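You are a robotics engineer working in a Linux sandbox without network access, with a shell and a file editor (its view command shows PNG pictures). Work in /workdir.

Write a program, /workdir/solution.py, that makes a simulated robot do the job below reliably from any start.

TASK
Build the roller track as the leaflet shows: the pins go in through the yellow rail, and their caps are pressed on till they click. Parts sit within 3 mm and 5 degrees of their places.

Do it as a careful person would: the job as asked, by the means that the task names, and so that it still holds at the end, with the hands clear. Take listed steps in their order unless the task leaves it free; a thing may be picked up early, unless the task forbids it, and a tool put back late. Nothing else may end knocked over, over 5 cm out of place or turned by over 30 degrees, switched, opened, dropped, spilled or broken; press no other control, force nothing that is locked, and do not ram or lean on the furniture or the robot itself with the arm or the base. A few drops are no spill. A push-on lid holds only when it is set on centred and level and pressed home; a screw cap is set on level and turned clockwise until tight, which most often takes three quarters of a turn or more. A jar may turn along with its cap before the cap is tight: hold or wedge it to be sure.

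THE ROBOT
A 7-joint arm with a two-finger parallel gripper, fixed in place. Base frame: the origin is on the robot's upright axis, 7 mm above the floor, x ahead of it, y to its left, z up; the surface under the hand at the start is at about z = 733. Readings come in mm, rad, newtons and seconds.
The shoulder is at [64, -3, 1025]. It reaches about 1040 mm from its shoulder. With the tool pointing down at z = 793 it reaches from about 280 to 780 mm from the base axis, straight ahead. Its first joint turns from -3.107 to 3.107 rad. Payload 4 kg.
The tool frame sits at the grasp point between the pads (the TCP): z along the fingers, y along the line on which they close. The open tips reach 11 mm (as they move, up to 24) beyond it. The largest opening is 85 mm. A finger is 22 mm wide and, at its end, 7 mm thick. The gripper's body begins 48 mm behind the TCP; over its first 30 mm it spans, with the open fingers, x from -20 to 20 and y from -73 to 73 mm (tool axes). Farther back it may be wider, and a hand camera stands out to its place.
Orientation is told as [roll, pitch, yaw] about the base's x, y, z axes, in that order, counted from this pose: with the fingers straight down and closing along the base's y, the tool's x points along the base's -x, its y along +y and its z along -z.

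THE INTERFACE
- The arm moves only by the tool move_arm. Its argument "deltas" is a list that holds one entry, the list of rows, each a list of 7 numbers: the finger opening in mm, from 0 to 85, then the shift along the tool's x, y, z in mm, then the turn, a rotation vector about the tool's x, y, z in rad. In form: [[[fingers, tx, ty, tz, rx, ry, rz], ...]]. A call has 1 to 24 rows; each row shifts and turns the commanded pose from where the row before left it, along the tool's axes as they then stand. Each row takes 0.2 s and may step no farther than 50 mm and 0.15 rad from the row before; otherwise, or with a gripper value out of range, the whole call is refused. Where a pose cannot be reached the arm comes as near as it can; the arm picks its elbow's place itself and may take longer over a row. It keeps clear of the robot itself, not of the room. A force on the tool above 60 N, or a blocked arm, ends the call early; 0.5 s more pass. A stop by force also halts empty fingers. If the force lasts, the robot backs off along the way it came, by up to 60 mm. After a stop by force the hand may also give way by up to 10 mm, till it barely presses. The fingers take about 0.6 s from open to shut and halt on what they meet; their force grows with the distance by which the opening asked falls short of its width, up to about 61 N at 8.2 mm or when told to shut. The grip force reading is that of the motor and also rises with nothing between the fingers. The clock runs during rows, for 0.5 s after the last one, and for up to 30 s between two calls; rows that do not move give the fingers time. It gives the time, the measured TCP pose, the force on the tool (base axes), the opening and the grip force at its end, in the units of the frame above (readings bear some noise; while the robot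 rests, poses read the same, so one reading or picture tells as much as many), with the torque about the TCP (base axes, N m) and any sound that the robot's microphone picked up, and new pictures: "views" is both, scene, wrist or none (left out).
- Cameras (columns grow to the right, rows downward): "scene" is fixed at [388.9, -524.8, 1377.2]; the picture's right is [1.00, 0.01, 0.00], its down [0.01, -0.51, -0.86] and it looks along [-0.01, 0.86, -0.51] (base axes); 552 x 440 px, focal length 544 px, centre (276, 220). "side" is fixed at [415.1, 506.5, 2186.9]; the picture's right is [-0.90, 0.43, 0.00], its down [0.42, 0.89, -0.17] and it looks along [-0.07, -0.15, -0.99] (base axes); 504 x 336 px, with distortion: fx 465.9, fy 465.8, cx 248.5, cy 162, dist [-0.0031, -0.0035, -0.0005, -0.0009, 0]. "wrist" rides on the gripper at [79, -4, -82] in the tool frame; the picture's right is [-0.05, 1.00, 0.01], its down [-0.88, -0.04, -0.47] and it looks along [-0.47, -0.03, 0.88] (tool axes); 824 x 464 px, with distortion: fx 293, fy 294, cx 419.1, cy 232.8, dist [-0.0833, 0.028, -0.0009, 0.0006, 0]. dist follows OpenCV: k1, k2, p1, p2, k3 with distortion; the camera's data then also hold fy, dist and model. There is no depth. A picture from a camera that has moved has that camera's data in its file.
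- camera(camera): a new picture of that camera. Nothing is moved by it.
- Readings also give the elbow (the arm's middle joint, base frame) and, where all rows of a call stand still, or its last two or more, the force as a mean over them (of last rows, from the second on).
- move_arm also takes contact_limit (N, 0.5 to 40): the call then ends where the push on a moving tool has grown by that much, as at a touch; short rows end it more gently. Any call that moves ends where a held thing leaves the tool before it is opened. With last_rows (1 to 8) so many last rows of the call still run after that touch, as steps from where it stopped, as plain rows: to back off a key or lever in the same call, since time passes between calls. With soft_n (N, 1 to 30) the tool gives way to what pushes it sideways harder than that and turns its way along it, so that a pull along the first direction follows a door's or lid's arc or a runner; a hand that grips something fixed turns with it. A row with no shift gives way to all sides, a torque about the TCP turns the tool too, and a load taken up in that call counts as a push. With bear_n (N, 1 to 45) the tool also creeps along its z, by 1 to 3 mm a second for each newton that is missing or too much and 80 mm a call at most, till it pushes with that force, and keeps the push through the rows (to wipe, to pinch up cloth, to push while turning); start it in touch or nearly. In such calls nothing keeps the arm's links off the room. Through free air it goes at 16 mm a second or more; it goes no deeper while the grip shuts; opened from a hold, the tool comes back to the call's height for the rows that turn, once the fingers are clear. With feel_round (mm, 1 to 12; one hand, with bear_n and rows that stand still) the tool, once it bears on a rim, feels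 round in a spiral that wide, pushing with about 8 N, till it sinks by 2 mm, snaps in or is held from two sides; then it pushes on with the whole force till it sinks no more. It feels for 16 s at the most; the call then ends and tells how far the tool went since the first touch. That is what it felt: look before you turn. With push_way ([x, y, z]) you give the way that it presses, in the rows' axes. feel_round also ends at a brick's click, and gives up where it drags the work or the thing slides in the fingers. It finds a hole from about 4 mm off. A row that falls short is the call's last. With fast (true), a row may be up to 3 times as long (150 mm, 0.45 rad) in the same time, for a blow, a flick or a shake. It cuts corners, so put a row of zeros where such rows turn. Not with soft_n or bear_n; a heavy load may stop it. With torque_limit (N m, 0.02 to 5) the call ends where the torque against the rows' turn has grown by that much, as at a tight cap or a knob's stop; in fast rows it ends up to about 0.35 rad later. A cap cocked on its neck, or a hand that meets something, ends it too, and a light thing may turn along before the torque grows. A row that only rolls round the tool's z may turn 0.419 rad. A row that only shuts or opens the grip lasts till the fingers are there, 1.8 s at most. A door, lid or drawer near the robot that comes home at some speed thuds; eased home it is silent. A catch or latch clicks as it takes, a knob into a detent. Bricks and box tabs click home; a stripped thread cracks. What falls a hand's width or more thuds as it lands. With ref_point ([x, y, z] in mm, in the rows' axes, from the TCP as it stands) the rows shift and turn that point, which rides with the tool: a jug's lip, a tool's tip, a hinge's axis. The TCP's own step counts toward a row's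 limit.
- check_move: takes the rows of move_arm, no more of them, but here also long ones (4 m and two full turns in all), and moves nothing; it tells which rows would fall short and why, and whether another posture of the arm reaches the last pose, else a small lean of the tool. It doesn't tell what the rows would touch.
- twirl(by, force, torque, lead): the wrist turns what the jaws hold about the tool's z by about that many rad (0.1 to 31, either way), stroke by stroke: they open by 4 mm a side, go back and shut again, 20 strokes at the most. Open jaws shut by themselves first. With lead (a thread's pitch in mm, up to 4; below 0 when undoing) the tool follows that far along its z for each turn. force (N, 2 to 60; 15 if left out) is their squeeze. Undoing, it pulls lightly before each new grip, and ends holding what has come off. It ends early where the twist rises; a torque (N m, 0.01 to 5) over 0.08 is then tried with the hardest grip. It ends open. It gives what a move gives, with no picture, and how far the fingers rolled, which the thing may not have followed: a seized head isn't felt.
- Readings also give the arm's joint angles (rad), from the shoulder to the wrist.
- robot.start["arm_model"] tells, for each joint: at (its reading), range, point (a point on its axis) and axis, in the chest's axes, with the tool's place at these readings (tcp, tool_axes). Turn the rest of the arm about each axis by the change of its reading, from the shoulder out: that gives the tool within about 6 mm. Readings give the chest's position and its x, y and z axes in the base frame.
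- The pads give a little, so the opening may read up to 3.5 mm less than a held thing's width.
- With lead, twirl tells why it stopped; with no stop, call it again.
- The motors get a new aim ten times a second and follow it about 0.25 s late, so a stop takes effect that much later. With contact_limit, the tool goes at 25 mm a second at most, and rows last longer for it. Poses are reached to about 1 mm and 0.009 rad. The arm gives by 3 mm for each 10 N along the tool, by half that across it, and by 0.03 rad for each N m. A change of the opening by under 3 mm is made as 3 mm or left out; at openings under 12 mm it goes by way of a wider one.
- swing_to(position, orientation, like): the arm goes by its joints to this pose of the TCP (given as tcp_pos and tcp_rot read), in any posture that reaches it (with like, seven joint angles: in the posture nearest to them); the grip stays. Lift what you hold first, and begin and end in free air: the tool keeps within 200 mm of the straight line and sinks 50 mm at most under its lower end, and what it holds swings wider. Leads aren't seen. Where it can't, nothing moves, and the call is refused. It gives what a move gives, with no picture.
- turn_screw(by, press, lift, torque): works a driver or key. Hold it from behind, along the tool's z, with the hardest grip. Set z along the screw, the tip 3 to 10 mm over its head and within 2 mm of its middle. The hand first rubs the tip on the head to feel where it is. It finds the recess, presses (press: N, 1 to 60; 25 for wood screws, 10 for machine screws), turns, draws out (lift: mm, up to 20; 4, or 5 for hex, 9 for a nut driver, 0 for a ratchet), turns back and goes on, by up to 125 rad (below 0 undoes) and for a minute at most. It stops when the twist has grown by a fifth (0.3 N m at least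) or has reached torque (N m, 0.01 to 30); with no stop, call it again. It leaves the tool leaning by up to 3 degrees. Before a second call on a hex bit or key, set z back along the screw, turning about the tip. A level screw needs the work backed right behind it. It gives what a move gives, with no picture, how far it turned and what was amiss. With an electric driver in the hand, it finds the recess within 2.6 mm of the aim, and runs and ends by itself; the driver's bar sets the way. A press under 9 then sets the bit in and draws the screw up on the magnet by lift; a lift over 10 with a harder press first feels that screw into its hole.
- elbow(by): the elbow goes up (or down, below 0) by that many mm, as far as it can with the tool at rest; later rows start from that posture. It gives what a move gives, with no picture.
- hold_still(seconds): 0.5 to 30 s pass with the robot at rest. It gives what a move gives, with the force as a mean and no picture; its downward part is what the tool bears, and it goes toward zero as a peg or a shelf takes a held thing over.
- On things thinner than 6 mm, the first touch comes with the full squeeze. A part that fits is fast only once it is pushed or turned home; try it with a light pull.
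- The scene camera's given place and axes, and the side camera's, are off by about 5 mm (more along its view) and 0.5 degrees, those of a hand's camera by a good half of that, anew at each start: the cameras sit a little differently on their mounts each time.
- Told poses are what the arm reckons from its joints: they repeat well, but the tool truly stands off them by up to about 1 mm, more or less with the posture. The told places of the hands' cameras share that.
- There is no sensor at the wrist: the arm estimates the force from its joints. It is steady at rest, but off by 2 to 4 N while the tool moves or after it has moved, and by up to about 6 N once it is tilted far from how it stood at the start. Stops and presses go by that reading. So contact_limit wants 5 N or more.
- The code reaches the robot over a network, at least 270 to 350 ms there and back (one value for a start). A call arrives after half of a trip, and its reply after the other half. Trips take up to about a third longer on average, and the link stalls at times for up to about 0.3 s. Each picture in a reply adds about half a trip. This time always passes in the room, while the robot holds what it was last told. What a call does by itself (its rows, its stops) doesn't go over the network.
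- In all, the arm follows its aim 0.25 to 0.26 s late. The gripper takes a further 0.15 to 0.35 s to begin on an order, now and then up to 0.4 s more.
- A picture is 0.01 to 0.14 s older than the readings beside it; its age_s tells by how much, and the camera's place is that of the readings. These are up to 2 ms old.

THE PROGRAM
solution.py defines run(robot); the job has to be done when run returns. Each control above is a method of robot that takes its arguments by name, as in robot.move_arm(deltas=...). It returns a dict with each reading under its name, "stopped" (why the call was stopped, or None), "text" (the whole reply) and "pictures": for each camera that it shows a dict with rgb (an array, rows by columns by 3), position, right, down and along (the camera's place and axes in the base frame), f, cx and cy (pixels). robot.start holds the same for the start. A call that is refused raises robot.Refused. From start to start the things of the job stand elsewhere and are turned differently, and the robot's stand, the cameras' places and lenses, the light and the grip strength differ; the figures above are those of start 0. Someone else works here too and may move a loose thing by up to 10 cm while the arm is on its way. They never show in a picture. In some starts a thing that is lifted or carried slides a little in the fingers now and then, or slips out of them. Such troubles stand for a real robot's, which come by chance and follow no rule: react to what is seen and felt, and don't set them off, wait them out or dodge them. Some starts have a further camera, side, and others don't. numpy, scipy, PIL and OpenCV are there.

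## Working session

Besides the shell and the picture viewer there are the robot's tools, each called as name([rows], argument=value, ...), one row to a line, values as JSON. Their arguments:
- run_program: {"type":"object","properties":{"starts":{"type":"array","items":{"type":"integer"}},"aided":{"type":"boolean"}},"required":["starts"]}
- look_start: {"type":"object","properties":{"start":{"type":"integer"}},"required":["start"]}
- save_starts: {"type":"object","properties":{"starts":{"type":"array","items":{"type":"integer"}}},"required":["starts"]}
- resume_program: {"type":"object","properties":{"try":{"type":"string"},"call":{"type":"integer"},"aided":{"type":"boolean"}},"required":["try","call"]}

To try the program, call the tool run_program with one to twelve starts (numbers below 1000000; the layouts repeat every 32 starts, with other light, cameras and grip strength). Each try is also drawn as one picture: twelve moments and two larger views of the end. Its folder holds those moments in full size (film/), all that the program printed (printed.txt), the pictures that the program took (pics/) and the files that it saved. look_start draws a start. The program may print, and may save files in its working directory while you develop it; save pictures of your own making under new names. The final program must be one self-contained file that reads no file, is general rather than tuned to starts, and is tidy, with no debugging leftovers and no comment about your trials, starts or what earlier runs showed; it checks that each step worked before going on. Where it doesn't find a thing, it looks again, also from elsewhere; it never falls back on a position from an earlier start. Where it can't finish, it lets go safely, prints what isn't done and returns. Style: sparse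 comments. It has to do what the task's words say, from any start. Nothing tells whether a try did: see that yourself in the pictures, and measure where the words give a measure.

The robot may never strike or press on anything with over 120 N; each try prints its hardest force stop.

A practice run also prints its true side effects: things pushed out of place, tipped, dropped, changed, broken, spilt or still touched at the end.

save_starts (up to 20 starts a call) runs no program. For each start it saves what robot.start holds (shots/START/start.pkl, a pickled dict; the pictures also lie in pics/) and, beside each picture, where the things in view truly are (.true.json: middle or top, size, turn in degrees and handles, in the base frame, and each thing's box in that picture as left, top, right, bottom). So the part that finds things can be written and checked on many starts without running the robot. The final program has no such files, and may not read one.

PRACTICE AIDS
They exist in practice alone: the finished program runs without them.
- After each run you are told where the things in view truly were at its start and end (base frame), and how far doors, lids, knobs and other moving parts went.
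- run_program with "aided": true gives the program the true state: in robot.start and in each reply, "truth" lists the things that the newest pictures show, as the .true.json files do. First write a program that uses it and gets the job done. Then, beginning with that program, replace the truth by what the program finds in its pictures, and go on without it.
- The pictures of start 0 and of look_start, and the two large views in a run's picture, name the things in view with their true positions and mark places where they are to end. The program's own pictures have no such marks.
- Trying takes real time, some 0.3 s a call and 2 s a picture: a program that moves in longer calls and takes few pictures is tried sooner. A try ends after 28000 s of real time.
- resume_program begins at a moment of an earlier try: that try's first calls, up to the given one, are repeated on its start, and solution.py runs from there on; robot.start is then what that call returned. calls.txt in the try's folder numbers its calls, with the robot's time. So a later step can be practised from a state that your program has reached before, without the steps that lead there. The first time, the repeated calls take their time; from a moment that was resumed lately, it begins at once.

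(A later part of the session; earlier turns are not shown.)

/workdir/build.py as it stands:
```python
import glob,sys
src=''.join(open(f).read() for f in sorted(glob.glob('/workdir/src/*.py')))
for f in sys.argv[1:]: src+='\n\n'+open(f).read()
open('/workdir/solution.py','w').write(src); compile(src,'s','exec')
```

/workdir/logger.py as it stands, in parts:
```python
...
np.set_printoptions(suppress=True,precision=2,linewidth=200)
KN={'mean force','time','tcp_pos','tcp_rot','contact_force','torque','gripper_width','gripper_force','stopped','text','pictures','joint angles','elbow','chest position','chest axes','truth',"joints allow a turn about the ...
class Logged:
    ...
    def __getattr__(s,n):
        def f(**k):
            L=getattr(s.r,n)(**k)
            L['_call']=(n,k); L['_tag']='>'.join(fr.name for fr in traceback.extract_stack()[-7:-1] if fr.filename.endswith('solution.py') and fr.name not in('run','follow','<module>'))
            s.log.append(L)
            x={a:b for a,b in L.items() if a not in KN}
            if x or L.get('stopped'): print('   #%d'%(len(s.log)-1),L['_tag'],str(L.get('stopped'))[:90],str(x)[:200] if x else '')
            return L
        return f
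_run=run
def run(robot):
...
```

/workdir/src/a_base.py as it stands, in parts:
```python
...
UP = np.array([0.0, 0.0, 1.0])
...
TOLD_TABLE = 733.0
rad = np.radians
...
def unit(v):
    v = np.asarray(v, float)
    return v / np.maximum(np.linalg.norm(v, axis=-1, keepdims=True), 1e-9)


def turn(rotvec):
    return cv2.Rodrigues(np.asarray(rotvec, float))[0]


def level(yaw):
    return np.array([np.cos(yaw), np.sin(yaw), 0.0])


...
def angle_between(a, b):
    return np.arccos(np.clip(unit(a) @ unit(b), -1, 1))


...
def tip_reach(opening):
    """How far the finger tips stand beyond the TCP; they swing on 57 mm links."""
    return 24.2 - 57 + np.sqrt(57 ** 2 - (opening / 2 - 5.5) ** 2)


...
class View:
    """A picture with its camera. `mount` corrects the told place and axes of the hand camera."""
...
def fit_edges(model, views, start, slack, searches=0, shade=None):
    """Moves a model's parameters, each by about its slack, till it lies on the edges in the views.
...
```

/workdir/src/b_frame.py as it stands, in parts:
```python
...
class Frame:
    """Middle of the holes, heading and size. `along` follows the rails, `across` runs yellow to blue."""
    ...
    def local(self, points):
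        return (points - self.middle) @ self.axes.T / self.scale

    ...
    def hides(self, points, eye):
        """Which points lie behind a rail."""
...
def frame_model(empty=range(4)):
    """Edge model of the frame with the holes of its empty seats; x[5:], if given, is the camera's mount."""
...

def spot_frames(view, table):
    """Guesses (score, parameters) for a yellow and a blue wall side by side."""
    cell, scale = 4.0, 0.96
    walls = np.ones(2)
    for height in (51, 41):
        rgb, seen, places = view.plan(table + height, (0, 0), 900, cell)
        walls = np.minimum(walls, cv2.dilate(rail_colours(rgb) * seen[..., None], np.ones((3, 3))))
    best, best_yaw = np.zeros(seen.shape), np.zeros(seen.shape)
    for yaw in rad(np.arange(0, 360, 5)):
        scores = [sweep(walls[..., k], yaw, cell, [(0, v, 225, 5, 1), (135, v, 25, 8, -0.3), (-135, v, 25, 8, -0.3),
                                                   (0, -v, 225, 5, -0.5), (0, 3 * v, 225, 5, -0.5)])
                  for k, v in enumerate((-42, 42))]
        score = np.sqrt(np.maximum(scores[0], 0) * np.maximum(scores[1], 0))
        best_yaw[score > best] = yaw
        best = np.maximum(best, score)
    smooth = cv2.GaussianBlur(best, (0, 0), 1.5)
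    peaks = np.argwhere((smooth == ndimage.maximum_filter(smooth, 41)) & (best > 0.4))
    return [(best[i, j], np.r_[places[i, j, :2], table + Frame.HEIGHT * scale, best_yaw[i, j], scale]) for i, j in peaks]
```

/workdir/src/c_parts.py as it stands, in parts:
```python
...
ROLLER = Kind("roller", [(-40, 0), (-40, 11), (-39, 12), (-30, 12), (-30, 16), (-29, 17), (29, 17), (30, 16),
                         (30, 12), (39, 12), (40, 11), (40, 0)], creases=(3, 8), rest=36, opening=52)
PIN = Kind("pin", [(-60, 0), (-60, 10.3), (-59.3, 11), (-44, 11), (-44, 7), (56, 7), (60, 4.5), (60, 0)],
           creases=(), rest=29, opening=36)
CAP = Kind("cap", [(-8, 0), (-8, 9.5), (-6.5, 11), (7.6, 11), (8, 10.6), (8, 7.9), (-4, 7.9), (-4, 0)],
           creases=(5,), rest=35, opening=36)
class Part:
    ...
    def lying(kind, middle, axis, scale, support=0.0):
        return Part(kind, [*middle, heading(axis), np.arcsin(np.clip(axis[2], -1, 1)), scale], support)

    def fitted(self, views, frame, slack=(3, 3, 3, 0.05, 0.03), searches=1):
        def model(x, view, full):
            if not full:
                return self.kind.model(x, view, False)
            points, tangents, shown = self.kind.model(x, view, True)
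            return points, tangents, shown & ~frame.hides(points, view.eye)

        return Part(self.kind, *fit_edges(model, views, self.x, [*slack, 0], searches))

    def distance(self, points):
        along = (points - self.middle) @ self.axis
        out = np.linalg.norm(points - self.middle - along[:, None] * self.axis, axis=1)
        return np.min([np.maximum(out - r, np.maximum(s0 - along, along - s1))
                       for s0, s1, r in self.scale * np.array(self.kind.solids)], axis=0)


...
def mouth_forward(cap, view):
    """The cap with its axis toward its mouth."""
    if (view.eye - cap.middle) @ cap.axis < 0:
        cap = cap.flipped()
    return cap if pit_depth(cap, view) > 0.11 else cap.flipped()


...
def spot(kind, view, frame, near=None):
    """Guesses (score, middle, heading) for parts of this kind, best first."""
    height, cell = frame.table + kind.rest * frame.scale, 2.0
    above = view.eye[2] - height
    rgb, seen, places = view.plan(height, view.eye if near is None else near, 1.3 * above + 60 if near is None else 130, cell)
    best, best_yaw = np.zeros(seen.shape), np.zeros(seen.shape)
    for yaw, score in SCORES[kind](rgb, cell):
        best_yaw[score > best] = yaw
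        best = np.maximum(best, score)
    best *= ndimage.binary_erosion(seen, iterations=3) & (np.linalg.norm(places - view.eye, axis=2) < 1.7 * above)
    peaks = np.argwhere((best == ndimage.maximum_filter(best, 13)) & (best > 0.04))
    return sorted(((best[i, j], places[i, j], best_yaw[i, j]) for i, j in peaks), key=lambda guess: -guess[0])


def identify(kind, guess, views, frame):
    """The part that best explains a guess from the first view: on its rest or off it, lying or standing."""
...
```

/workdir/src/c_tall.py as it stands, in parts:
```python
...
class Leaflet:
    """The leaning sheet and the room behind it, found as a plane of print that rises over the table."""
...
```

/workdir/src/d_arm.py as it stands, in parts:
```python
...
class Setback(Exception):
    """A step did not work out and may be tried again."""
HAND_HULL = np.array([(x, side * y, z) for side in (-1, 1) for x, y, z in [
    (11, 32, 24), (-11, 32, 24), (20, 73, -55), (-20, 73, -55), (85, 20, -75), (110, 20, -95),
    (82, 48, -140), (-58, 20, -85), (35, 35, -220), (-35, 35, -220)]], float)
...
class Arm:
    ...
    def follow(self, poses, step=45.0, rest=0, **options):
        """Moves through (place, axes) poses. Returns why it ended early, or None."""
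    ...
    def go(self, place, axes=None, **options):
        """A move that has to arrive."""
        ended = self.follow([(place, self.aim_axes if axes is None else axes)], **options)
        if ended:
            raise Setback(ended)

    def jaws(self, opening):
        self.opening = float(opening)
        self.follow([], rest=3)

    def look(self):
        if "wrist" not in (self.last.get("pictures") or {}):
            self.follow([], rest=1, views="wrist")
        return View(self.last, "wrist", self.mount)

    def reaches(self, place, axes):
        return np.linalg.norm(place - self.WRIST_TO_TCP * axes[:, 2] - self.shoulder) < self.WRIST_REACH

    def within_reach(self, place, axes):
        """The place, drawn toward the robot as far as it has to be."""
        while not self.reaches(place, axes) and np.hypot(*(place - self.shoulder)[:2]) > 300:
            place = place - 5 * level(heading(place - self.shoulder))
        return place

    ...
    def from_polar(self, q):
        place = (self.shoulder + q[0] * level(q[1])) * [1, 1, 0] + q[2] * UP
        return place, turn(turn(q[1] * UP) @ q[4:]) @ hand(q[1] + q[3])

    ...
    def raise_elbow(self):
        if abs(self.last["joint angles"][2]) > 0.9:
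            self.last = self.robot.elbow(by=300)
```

```bash
cd /workdir && python3 - <<'EOF'
s=open('src/c_parts.py').read()
a=s.index('    def fitted('); b=s.index('    def distance')
s=s[:a]+'''    def shifted(self, change):
        """Parameters after a shift ahead, aside and up, and a change of heading and slope."""
        return self.x + np.r_[turn(self.yaw * UP) @ change[:3], change[3:], 0]

    def fitted(self, views, frame, slack=(2, 2, 2, 0.04, 0.02), searches=1):
        def model(change, view, full):
            if not full:
                return self.kind.model(self.shifted(change), view, False)
            points, tangents, shown = self.kind.model(self.shifted(change), view, True)
            return points, tangents, shown & ~frame.hides(points, view.eye)

        change, support = fit_edges(model, views, np.zeros(5), slack, searches)
        return Part(self.kind, self.shifted(change), support)

'''+s[b:]
s=s.replace("(best > 0.04)","(best > 0.13)")
open('src/c_parts.py','w').write(s)
s=open('src/d_arm.py').read()
s=s.replace('''    def reaches(self, place, axes):
        return np.linalg.norm(place - self.WRIST_TO_TCP * axes[:, 2] - self.shoulder) < self.WRIST_REACH
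''','''    def settle(self, place, axes, point=np.zeros(3)):
        """Corrects the aim till a point of the tool truly is where this pose puts it."""
        for _ in range(3):
            miss = place + axes @ point - self.tcp - self.axes @ point
            if np.linalg.norm(miss) < 0.4 or np.linalg.norm(miss) > 4:
                return
            self.go(self.aim + 0.9 * miss, rest=1)

    def spare_reach(self, place, axes):
        return self.WRIST_REACH - np.linalg.norm(place - self.WRIST_TO_TCP * axes[:, 2] - self.shoulder)
''').replace("while not self.reaches(place, axes) and","while self.spare_reach(place, axes) < 0 and").replace("712.0","718.0")
open('src/d_arm.py','w').write(s)
s=open('src/b_frame.py').read()
s=s.replace("def spot_frames(view, table):","def spot_frames(view, middle=(0, 0), half=900):").replace("view.plan(table + height, (0, 0), 900, cell)","view.plan(TOLD_TABLE + height, middle, half, cell)")
a=s.index("    return [(best[i, j], np.r_")
s=s[:a]+'''    return [Frame(np.r_[places[i, j, :2], TOLD_TABLE + Frame.HEIGHT * scale, best_yaw[i, j], scale])
            for i, j in sorted(peaks, key=lambda peak: -best[tuple(peak)])[:2]]
'''
s=s.replace('"""Guesses (score, parameters) for a yellow and a blue wall side by side."""','"""Guesses for a yellow and a blue wall side by side, best first."""')
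open('src/b_frame.py','w').write(s)
EOF
cat > src/e_job.py <<'EOF'


# ---------------------------------------------------------------- the job

ROLLS = rad(sorted(range(-36, 37, 2), key=abs))
LEAST_SUPPORT = {ROLLER: 0.48, PIN: 0.55, CAP: 0.6}
HOME = {ROLLER: 0.0, PIN: -2.0, CAP: 54.6}


class Job:
    def __init__(self, robot):
        self.robot, self.arm = robot, Arm(robot)
        self.frame = self.leaflet = self.grip = None
        self.overview, self.guesses, self.loose = [], [], []
        self.done = {ROLLER: set(), PIN: set(), CAP: set()}

    # ------------------------------------------------------------ getting about

    def room(self, place, axes):
        """Millimetres to spare at a pose: in reach, and to the leaflet, the frame and the loose parts."""
        hull = place + HAND_HULL @ axes.T
        body = hull[HAND_HULL[:, 2] < 0]
        if self.grip:
            hull = np.vstack([hull, self.held(place, axes).at(self.grip[0].half + 10)])
        return min(self.arm.spare_reach(place, axes), self.leaflet.distance(hull).min() - 10,
                   self.frame.distance(body).min() - 6, body[:, 2].min() - self.frame.table - 55)

    def roomiest(self, plans):
        """The first plan (a list of poses) with room all along, or else the one that lacks least."""
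        tried = []
        for plan in plans:
            tried.append((min(self.room(*pose) for pose in plan), plan))
            if tried[-1][0] >= 0:
                break
        return max(tried, key=lambda entry: entry[0])[1]

    def rise(self):
        arm, height = self.arm, self.frame.table + 108
        if arm.aim[2] < height - 1:
            arm.go(arm.within_reach(np.r_[arm.aim[:2], height], arm.aim_axes), step=25)

    def travel(self, place, axes):
        """Goes over everything that lies on the table, then down to the pose."""
        arm = self.arm
        self.rise()
        over = arm.within_reach(np.r_[place[:2], max(place[2], self.frame.table + 108)], axes)
        route = self.roomiest(arm.route(over, axes, radius) for radius in range(860, 360, -30))
        ended = arm.follow(route, step=25 if self.grip else 45)
        if ended:
            raise Setback(ended)
        arm.raise_elbow()
        arm.go(place, step=20, rest=1, views="wrist")

    def view_from(self, along, across, up, facing, lean=0):
        frame, arm = self.frame, self.arm
        axes = hand(frame.yaw + rad(facing), rad(lean))
        self.travel(arm.within_reach(frame.middle + np.array([along, across, up]) @ frame.axes, axes), axes)
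        return arm.look()

    # ------------------------------------------------------------ finding things

    def frame_guesses(self):
        start, arm = self.robot.start, self.arm
        for camera in ("scene", "wrist", "side"):
            if camera in start["pictures"]:
                yield from spot_frames(View(start, camera))
        for bearing in rad([0, 45, 90, 135, -45, -90, -135]):
            arm.go(arm.within_reach(np.r_[arm.aim[:2], TOLD_TABLE + 330], arm.aim_axes))
            arm.follow(arm.route(*arm.from_polar(np.r_[460, bearing, arm.aim[2], -np.pi / 2, 0, 0, 0]), 460))
            yield from spot_frames(arm.look())
            yield from spot_frames(View({**arm.last, **self.robot.camera(camera="scene")}, "scene"))

    def find_frame(self):
        """Measures the frame from all round, and with it how the hand camera truly sits."""
        arm = self.arm
        for self.frame in self.frame_guesses():
            self.leaflet = Leaflet([], self.frame)
            arm.opening = 85
            nearer = spot_frames(self.view_from(0, 30, 160, -90), self.frame.middle, 300)
            if not nearer:
                continue
            self.frame = Frame(fit_edges(frame_model(), [arm.look()], nearer[0].x, (10, 10, 15, 0.08, 0), shade=rail_shade)[0])
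            views = [arm.look()] + [self.view_from(*station) for station in (
                (0, 65, 65, -90), (0, 65, 62, -90, 25), (-50, 0, 90, 180, -10),
                (0, -30, 120, 90), (0, -65, 65, 90), (0, -65, 62, 90, 25))]
            x = np.r_[self.frame.x, np.zeros(6)]
            for _ in range(2):
                x, support = fit_edges(frame_model(), views, x, (5, 5, 8, 0.03, 0.04, 3, 3, 3, 0.006, 0.006, 0.006),
                                       shade=rail_shade)
            note("frame", x, support)
            if support > 0.65:
                self.frame, arm.mount = Frame(x), x[5:]
                return True
        return False

    def survey(self, along=0):
        self.arm.opening = 85
        stations = [(along, v, 210, 90 if v < 0 else -90, -5) for v in (-330, -200, -70, 70, 200, 330)]
        if self.frame.local(self.arm.tcp)[1] > 0:
            stations.reverse()
        self.overview = [self.view_from(*station) for station in stations]
        self.leaflet = Leaflet(self.overview, self.frame)

    def at_home(self, kind, index, frame=None):
        frame = frame or self.frame
        return Part.lying(kind, frame.seat(index, HOME[kind]) - 0.5 * UP, frame.across * (-1 if kind is CAP else 1), frame.scale)

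    def spot_loose(self, kind, views, near=None):
        fitted = [self.at_home(other, index) for other in self.done for index in self.done[other]]
        guesses = []
        for guess, view in sorted(((guess, view) for view in views for guess in spot(kind, view, self.frame, near)),
                                  key=lambda entry: -entry[0][0]):
            taken = fitted + [Part(kind, [*middle, yaw, 0, self.frame.scale]) for _, middle, yaw in guesses]
            if not self.leaflet.hides(guess[1], view.eye) and all(part.distance(guess[1][None])[0] > 5 for part in taken):
                guesses.append(guess)
        return guesses

    def look_over(self, kind, middle, yaw):
        """Two views of a place, from nearly above and at a slant, and the parts that both show."""
        arm = self.arm
        stations = ((45, 135), (-25, 105)) if kind is PIN else ((60, 100), (-5, 75))
        ways = sorted((yaw, yaw + np.pi), key=lambda way: level(way) @ arm.aim_axes[:, 0])
        plans = ([(middle - axes[:, 0] * ahead - axes[:, 2] * back, axes) for ahead, back in stations]
                 for axes in (hand(way, 0, roll) for roll in ROLLS for way in ways))
        arm.opening = 70
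        views = []
        for place, axes in self.roomiest(plans):
            self.travel(arm.within_reach(place, axes), axes)
            views.append(arm.look())
        parts = [identify(kind, guess, views, self.frame) for guess in self.spot_loose(kind, views[:1], middle)[:5]]
        note("seen", kind.name, [(p.x, p.support) for p in parts])
        return views, [part for part in parts if part.support > LEAST_SUPPORT[kind]]

    def find(self, kind):
        """A loose part and the views of it. Where the known places fail, the table is surveyed anew."""
        for along in (None, 0, -90, 60):
            if along is not None:
                self.survey(along)
                self.guess_from_overview(kind)
            while self.guesses:
                _, middle, yaw = self.guesses.pop(0)
                views, parts = self.look_over(kind, middle, yaw)
                if parts:
                    part = min(parts, key=lambda part: np.linalg.norm(part.middle - middle))
                    self.loose = [other for other in self.loose if all(p.distance(other.middle[None])[0] > 0 for p in parts)]
                    self.loose += [other for other in parts if part.distance(other.middle[None])[0] > 0]
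                    self.guesses = [guess for guess in self.guesses if part.distance(guess[1][None])[0] > 8]
                    return part, views
        raise Missing(f"no loose {kind.name} can be found")

    def guess_from_overview(self, kind):
        guesses, wanted = self.spot_loose(kind, self.overview), 4 - len(self.done[kind])
        self.guesses = sorted(guesses[:wanted], key=lambda guess: np.linalg.norm(guess[1] - self.arm.shoulder))
        self.guesses += guesses[wanted:wanted + 2]
        note("guesses", kind.name, [(round(g[0], 2), g[1]) for g in self.guesses])

    # ------------------------------------------------------------ holding things

    def held(self, place=None, axes=None):
        """The part in the fingers, with the tool at this pose or where it is now."""
        kind, middle, axis = self.grip
        if place is None:
            place, axes = self.arm.tcp, self.arm.axes
        return Part.lying(kind, place + axes @ middle, axes @ axis, self.frame.scale)

    def note_grip(self, part):
        self.grip = part.kind, (part.middle - self.arm.tcp) @ self.arm.axes, part.axis @ self.arm.axes

    def pose_for(self, middle, axis, up):
        """The tool's pose that gives the held part this place and axis, with the hand toward `up`."""
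        _, offset, own_axis = self.grip
        bases = []
        for ahead, over in ((axis, up), (own_axis, -UP)):
            side = unit(np.cross(over, ahead))
            bases.append(np.array([ahead, side, np.cross(ahead, side)]))
        axes = bases[0].T @ bases[1]
        return middle - axes @ offset, axes

    def grasps(self, part):
        """Pairs of poses, over the part and at it, plainest first."""
        kind = part.kind
        on_rest = part.middle[2] - self.frame.table > (kind.rest - 4) * part.scale
        along, usual_lean = {ROLLER: (0, 0), PIN: (-56, rad(20)), CAP: (-6.7, 0)}[kind]
        ways = [part.yaw] if kind is PIN else [part.yaw, part.yaw + np.pi]
        choices = [(abs(roll) + 2 * abs(extra) + 0.05 * level(way) @ self.arm.aim_axes[:, 0], way, usual_lean + extra, roll)
                   for way in ways for extra in rad([0, -6, 6, -12, -20, -30, -40]) for roll in ROLLS]
        for _, way, lean, roll in sorted(choices):
            depth = {ROLLER: 11, PIN: 7, CAP: 8}[kind]
            if kind is CAP and on_rest:
                depth = 4.2 - 10.5 * abs(np.sin(roll)) - 11 * abs(np.sin(lean))
            if depth > 1:
                axes = hand(way, lean, roll)
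                place = part.at(along) - (tip_reach(2 * kind.radius) - depth) * axes[:, 2]
                yield [(place - 50 * axes[:, 2], axes), (place, axes)]

    def pick(self, kind):
        arm = self.arm
        part, views = self.find(kind)
        if kind is CAP:
            part = mouth_forward(part, views[1])
        arm.opening = kind.opening
        self.travel(*self.roomiest(self.grasps(part))[0])
        view = arm.look()
        part = part.fitted(views + [view], self.frame)
        again = part.fitted([view], self.frame, (0.5, 0.5, 0, 0, 0), 0)
        note("pick", kind.name, part.x, part.support, again.middle - part.middle, again.support)
        if again.support < 0.35:
            raise Setback(f"the {kind.name} is no longer where it was")
        part = mouth_forward(again, view) if kind is CAP else again
        over, at = self.roomiest(self.grasps(part))
        self.travel(*over) if angle_between(over[1][:, 0], arm.aim_axes[:, 0]) > 0.5 else None
        arm.go(at[0] - 24 * at[1][:, 2], at[1], step=15)
        blocked = arm.follow([at], contact_limit=8)
        if blocked:
            arm.go(*over, step=15)
            raise Setback(f"the fingers met something beside the {kind.name}")
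        arm.settle(*at)
        diameter = 2 * kind.radius * part.scale
        arm.jaws(diameter - 7 if kind is ROLLER else 0)
        note("grip", arm.width, diameter, arm.last["gripper_force"], arm.tcp - at[0], arm.force)
        if not diameter - 4 < arm.width < diameter + 0.8:
            arm.jaws(kind.opening)
            arm.go(*over, step=15)
            raise Setback(f"the fingers did not close on the {kind.name}")
        self.note_grip(part)
        self.grip = kind, self.grip[1] * [1, 0, 1], unit(self.grip[2] * [1, 0, 1])
        arm.go(arm.aim + 12 * UP, step=6)
        arm.go(*over, step=20)

    def check_hold(self):
        """Sees how the part sits in the fingers, and returns the frame as it appears from here."""
        view, before = self.arm.look(), self.held()
        part = before.fitted([view], self.frame, (2.5, 0.7, 2.5, 0.01, 0.06), 2)
        same = before.fitted([view], self.frame, (0.7, 0.5, 0, 0.01, 0.02), 0)
        note("hold", part.kind.name, self.frame.axes @ (part.middle - before.middle), part.x[3:5] - before.x[3:5], part.support,
             "same", self.frame.axes @ (same.middle - before.middle), same.x[3:5] - before.x[3:5], same.support)
        if same.support > part.support - 0.08:
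            part = same
        if part.support > 0.3:
            self.note_grip(part)
        empty = set(range(4)) - self.done[ROLLER]
        x, support = fit_edges(frame_model(empty), [view], self.frame.x, (0.5, 0.5, 0.2, 0.002, 0))
        note("local", self.frame.axes @ (x[:3] - self.frame.middle), support)
        return Frame(x) if support > 0.5 and np.linalg.norm(x[:3] - self.frame.middle) < 1.5 else self.frame

    def upright_for(self, goals):
        """The way up for the hand, as near to upright as lets it take the part through these (middle, axis)."""
        ups = [turn(roll * self.frame.across) @ UP for roll in ROLLS]
        return max(ups, key=lambda up: min(3, *(self.room(*self.pose_for(*goal, up)) for goal in goals)))

    def release(self, by=9):
        self.arm.jaws(self.arm.width + by)
        self.grip = None
        self.arm.go(self.arm.aim - 35 * self.arm.aim_axes[:, 2], step=15)

    def offset_from_home(self, kind, index):
        """How far a fitted part is seen to sit from its place, along, across and above the frame."""
        home = self.at_home(kind, index)
        part = home.fitted([self.arm.look()], self.frame, (3, 1, 0, 0.02, 0))
        note("home", kind.name, index, self.frame.axes @ (part.middle - home.middle), part.support)
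        return self.frame.axes @ (part.middle - home.middle) if part.support > 0.3 else np.full(3, np.inf)

    # ------------------------------------------------------------ the three steps

    def lay_roller(self, index):
        arm = self.arm
        way = np.sign(self.held().axis @ self.frame.across)
        goal = self.frame.seat(index) + 42 * UP, way * self.frame.across
        up = self.upright_for([goal])
        self.travel(*self.pose_for(*goal, up))
        frame = self.check_hold()
        for aside in (0, 1, -1, 2, -2, 3.2, -3.2):
            seat = frame.seat(index, aside)
            over = self.pose_for(seat + 28 * UP, way * frame.across, up)
            arm.go(*over, step=10, rest=1)
            arm.settle(*over)
            arm.follow([self.pose_for(seat - 1.5 * UP, way * frame.across, up)], contact_limit=7)
            note("lowered", aside, frame.local(self.held().middle), frame.axes @ arm.force)
            if frame.local(self.held().middle)[2] < 3:
                break
        else:
            raise Setback("the roller does not go down between the rails")
        self.release()
        if np.linalg.norm(self.offset_from_home(ROLLER, index)) > 3:
            raise Setback("the roller does not lie in its cradles")

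    def insert_pin(self, index):
        arm = self.arm

        def entered(depth, frame):
            """The head starts high, over whatever lies beside the frame, and sinks as the pin goes in."""
            axis = unit(frame.across - UP * min(0.08, 1.2 / max(depth, 1)) * (depth < 60))
            return frame.seat(index, -Frame.HALF_WIDTH) + (depth - PIN.half) * frame.scale * axis + 0.2 * UP, axis

        first, axis = entered(-8, self.frame)
        up = self.upright_for([(first + 25 * UP, axis), entered(104, self.frame)])
        self.travel(*self.pose_for(first + 14 * UP, axis, up))
        frame = self.check_hold()
        ready = self.pose_for(*entered(-4, frame), up)
        arm.go(*ready, step=10, rest=1)
        arm.settle(*ready, self.grip[1] + PIN.half * frame.scale * self.grip[2])
        arm.follow([self.pose_for(*entered(depth, frame), up) for depth in (15, 22, 30, 40, 55, 70, 100)], contact_limit=11)
        depth = frame.local(self.held().at(PIN.half))[1] + Frame.HALF_WIDTH
        note("pin in", depth, frame.axes @ arm.force)
        if depth < 75:
            arm.go(*ready, step=8)
            raise Setback("the pin does not go in")
        self.release(12)
        self.push_pin_home(index)

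    def push_pin_home(self, index):
        """Pushes on the head with the shut fingers."""
        arm, frame = self.arm, self.frame
        head = self.at_home(PIN, index).at(-PIN.half) - 11 * frame.across
        gap = 30
        plans = ([(head + way - (tip_reach(0) - 5) * axes[:, 2], axes)
                  for way in (30 * UP - gap * frame.across, -gap * frame.across, 4 * frame.across)]
                 for axes in (hand(frame.yaw + np.pi / 2, 0, roll) for roll in ROLLS))
        over, behind, through = self.roomiest(plans)
        arm.opening = 0
        self.travel(*over)
        arm.follow([behind], contact_limit=8)
        arm.follow([through], contact_limit=14)
        short = (head - arm.tcp) @ frame.across
        note("pushed", short, frame.axes @ arm.force)
        arm.go(arm.aim - 12 * frame.across, step=10)
        arm.go(*over, step=20, rest=1, views="wrist")
        self.offset_from_home(PIN, index)
        if short > 1.5:
            raise Setback("the pin does not go home")

    def press_cap(self, index):
        arm, scale = self.arm, self.frame.scale

        def hooked(tilt, frame, up):
            """The cap, tilted so that the upper edge of its bore rests on the pin just past the pin's taper."""
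            axis, over = (-frame.across * np.cos(tilt) - up * np.sin(tilt)), (up * np.cos(tilt) - frame.across * np.sin(tilt))
            rest = self.at_home(PIN, index, frame).at(PIN.half - 6.3) + 7 * scale * up
            return rest - scale * (7.4 * axis + 7.3 * over), axis

        tilt = rad(25)
        first, axis = hooked(tilt, self.frame, UP)
        up = self.upright_for([(first + 25 * UP, axis), hooked(0, self.frame, UP)])
        middle, axis = hooked(0, self.frame, up)
        self.travel(*self.pose_for(middle + 14 * self.frame.across + 24 * UP, axis, up))
        frame = self.check_hold()
        place, axes = self.pose_for(*hooked(tilt, frame, up), up)
        arm.go(place + 9 * frame.across + 20 * up, axes, step=10)
        arm.go(place + 9 * frame.across + 1.5 * up, step=8, rest=1)
        arm.settle(arm.aim, axes)
        arm.go(arm.aim - 9 * frame.across, step=3, rest=2, views="wrist")
        note("over", frame.axes @ (arm.tcp - place), frame.axes @ arm.force)
        bias = arm.aim - place - 5 * up
        arm.go(place + bias, step=2, rest=2, views="wrist")
        note("rests", frame.axes @ (arm.tcp - place), frame.axes @ arm.force)
        poses = [self.pose_for(*hooked(angle, frame, up), up) for angle in np.linspace(tilt, 0, 9)[1:]]
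        arm.follow([(place + bias, axes) for place, axes in poses], rest=2, views="wrist")
        note("level", frame.axes @ (arm.tcp - poses[-1][0]), frame.axes @ arm.force)
        clicked = self.rock_on(frame, up)
        self.release(12)
        arm.follow([], rest=1, views="wrist")
        offset = self.offset_from_home(CAP, index)
        if not clicked or np.linalg.norm(offset) > 3:
            raise Setback("the cap did not click home")

    def rock_on(self, frame, up):
        """Presses the cap on. The pin slides from a straight push, so it is jammed sideways in the rails
        while the cap is rocked ahead about the side on which it bears."""
        arm, ahead = self.arm, -frame.across
        side = np.cross(up, ahead)
        centre = self.held().at(4.5)

        def pose(advance, aside, angle):
            axis = turn(angle * up) @ ahead
            return self.pose_for(centre + advance * ahead + aside * side - 4.5 * frame.scale * axis, axis, up)

        advance = angle = 0.0
        clicked = False
        for stroke in range(16):
            way, load = (-1) ** stroke, 9 + max(0, stroke - 5) * 1.5
            arm.follow([pose(advance, way * load, angle)], step=5, rest=2)
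            loaded = frame.axes @ arm.force
            for goal in (0, -0.1 * way):
                advance += 7 * abs(goal - angle)
                angle = goal
                arm.follow([pose(advance, way * load, angle)], rest=2)
                clicked = clicked or "heard" in arm.last
                if clicked:
                    break
            now = self.held().at(4.5) - centre
            note("rock", stroke, "cmd", round(advance, 1), "now", frame.axes @ now, "gap", frame.local(self.held().at(8))[1] - 46, loaded, frame.axes @ arm.force, arm.width)
            advance = now @ ahead
            if clicked:
                break
        arm.follow([pose(advance, 0, 0)], step=3, rest=2)
        note("rocked", frame.axes @ (self.held().at(4.5) - centre), frame.axes @ arm.force)
        return clicked

    def build(self):
        if not self.find_frame():
            raise Missing("the frame cannot be found")
        self.survey()
        for kind, fit in ((ROLLER, self.lay_roller), (PIN, self.insert_pin), (CAP, self.press_cap)):
            self.guess_from_overview(kind)
            self.loose = []
            for index in (3, 2, 1, 0):
                self.pick(kind)
                fit(index)
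                self.done[kind].add(index)
        self.view_from(0, 30, 120, -90)


class Missing(Exception):
    """The job cannot go on."""


def run(robot):
    Job(robot).build()
EOF
python3 - <<'EOF'
s=open('/workdir/logger.py').read()
s=s.replace("_run=run","""def _f(a):
    if isinstance(a,(float,np.floating)): return '%.2f'%a
    if isinstance(a,np.ndarray): return '['+' '.join(('%.2f' if abs(x)<3 else '%.1f')%x for x in a.ravel())+']'
    if isinstance(a,(list,tuple)): return '('+' '.join(map(_f,a))+')'
    return str(a)
def note(*a):
    open('notes.txt','a').write('#%d '%(len(LOG)-1)+' '.join(map(_f,a))+'\\n')
_run=run""")
s=s.replace("print('   #%d'%(len(s.log)-1),L['_tag'],str(L.get('stopped'))[:90],str(x)[:200] if x else '')","note('  !!',L['_tag'],str(L.get('stopped'))[:90],str(x)[:200] if x else '')")
open('/workdir/logger.py','w').write(s)
EOF
python3 build.py logger.py
```

```text
(no output)
```

run_program(starts=[0], aided=true)

```text
start 0: the program ran to its end; ended at 747 s after 441 calls; force stops 0; side effects: none; picture: runs/016_start0/film.png
truly, at the start (base frame, mm): roller middle [90.0, 543.0, 767.0], turned 27.0 degrees; axle pin middle [600.0, 119.0, 760.0], turned -74.0 degrees; roller middle [142.0, 570.0, 767.0], turned 29.0 degrees; axle pin middle [635.0, 152.0, 760.0], turned -80.0 degrees; roller middle [193.0, 597.0, 767.0], turned -152.0 degrees; axle pin middle [671.0, 185.0, 760.0], turned -58.0 degrees; roller middle [244.0, 624.0, 767.0], turned 27.0 degrees; axle pin middle [706.0, 218.0, 760.0], turned -67.0 degrees; axle cap middle [202.0, 342.0, 766.0], turned -172.0 degrees; axle cap middle [216.0, 388.0, 766.0], turned -64.0 degrees; axle cap middle [229.0, 434.0, 766.0], turned -109.0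 degrees; axle cap middle [242.0, 480.0, 766.0], turned -108.0 degrees; cap board middle [222.0, 411.0, 747.0], turned -16.0 degrees; leaflet middle [547.0, 533.0, 856.0], turned -44.0 degrees; roller board middle [167.0, 584.0, 746.0], turned -62.0 degrees
truly, at the end (base frame, mm): roller middle [428.0, 370.0, 775.0], turned -134.0 degrees; axle pin middle [430.0, 368.0, 776.0], turned -134.0 degrees; roller middle [392.0, 333.0, 775.0], turned -134.0 degrees; axle pin middle [394.0, 331.0, 776.0], turned -134.0 degrees; roller middle [355.0, 295.0, 775.0], turned 46.0 degrees; axle pin middle [357.0, 293.0, 776.0], turned 46.0 degrees; roller middle [319.0, 257.0, 775.0], turned -134.0 degrees; axle pin middle [321.0, 255.0, 776.0], turned 46.0 degrees; axle cap middle [392.0, 405.0, 776.0], turned -134.0 degrees; axle cap middle [355.0, 367.0, 776.0], turned 46.0 degrees; axle cap middle [319.0, 330.0, 776.0], turned 46.0 degrees; axle cap middle [283.0, 292.0, 776.0], turned 46.0 degrees; cap board middle [222.0, 413.0, 747.0], turned -16.0 degrees; leaflet middle [547.0, 533.0, 856.0], turned -44.0 degrees; roller board middle [167.0, 584.0, 746.0], turned -62.0 degrees; pin board middle [648.0, 174.0, 745.0], turned -47.0 degrees
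calls 442 pics 93 time 746.9 cpu 22
```

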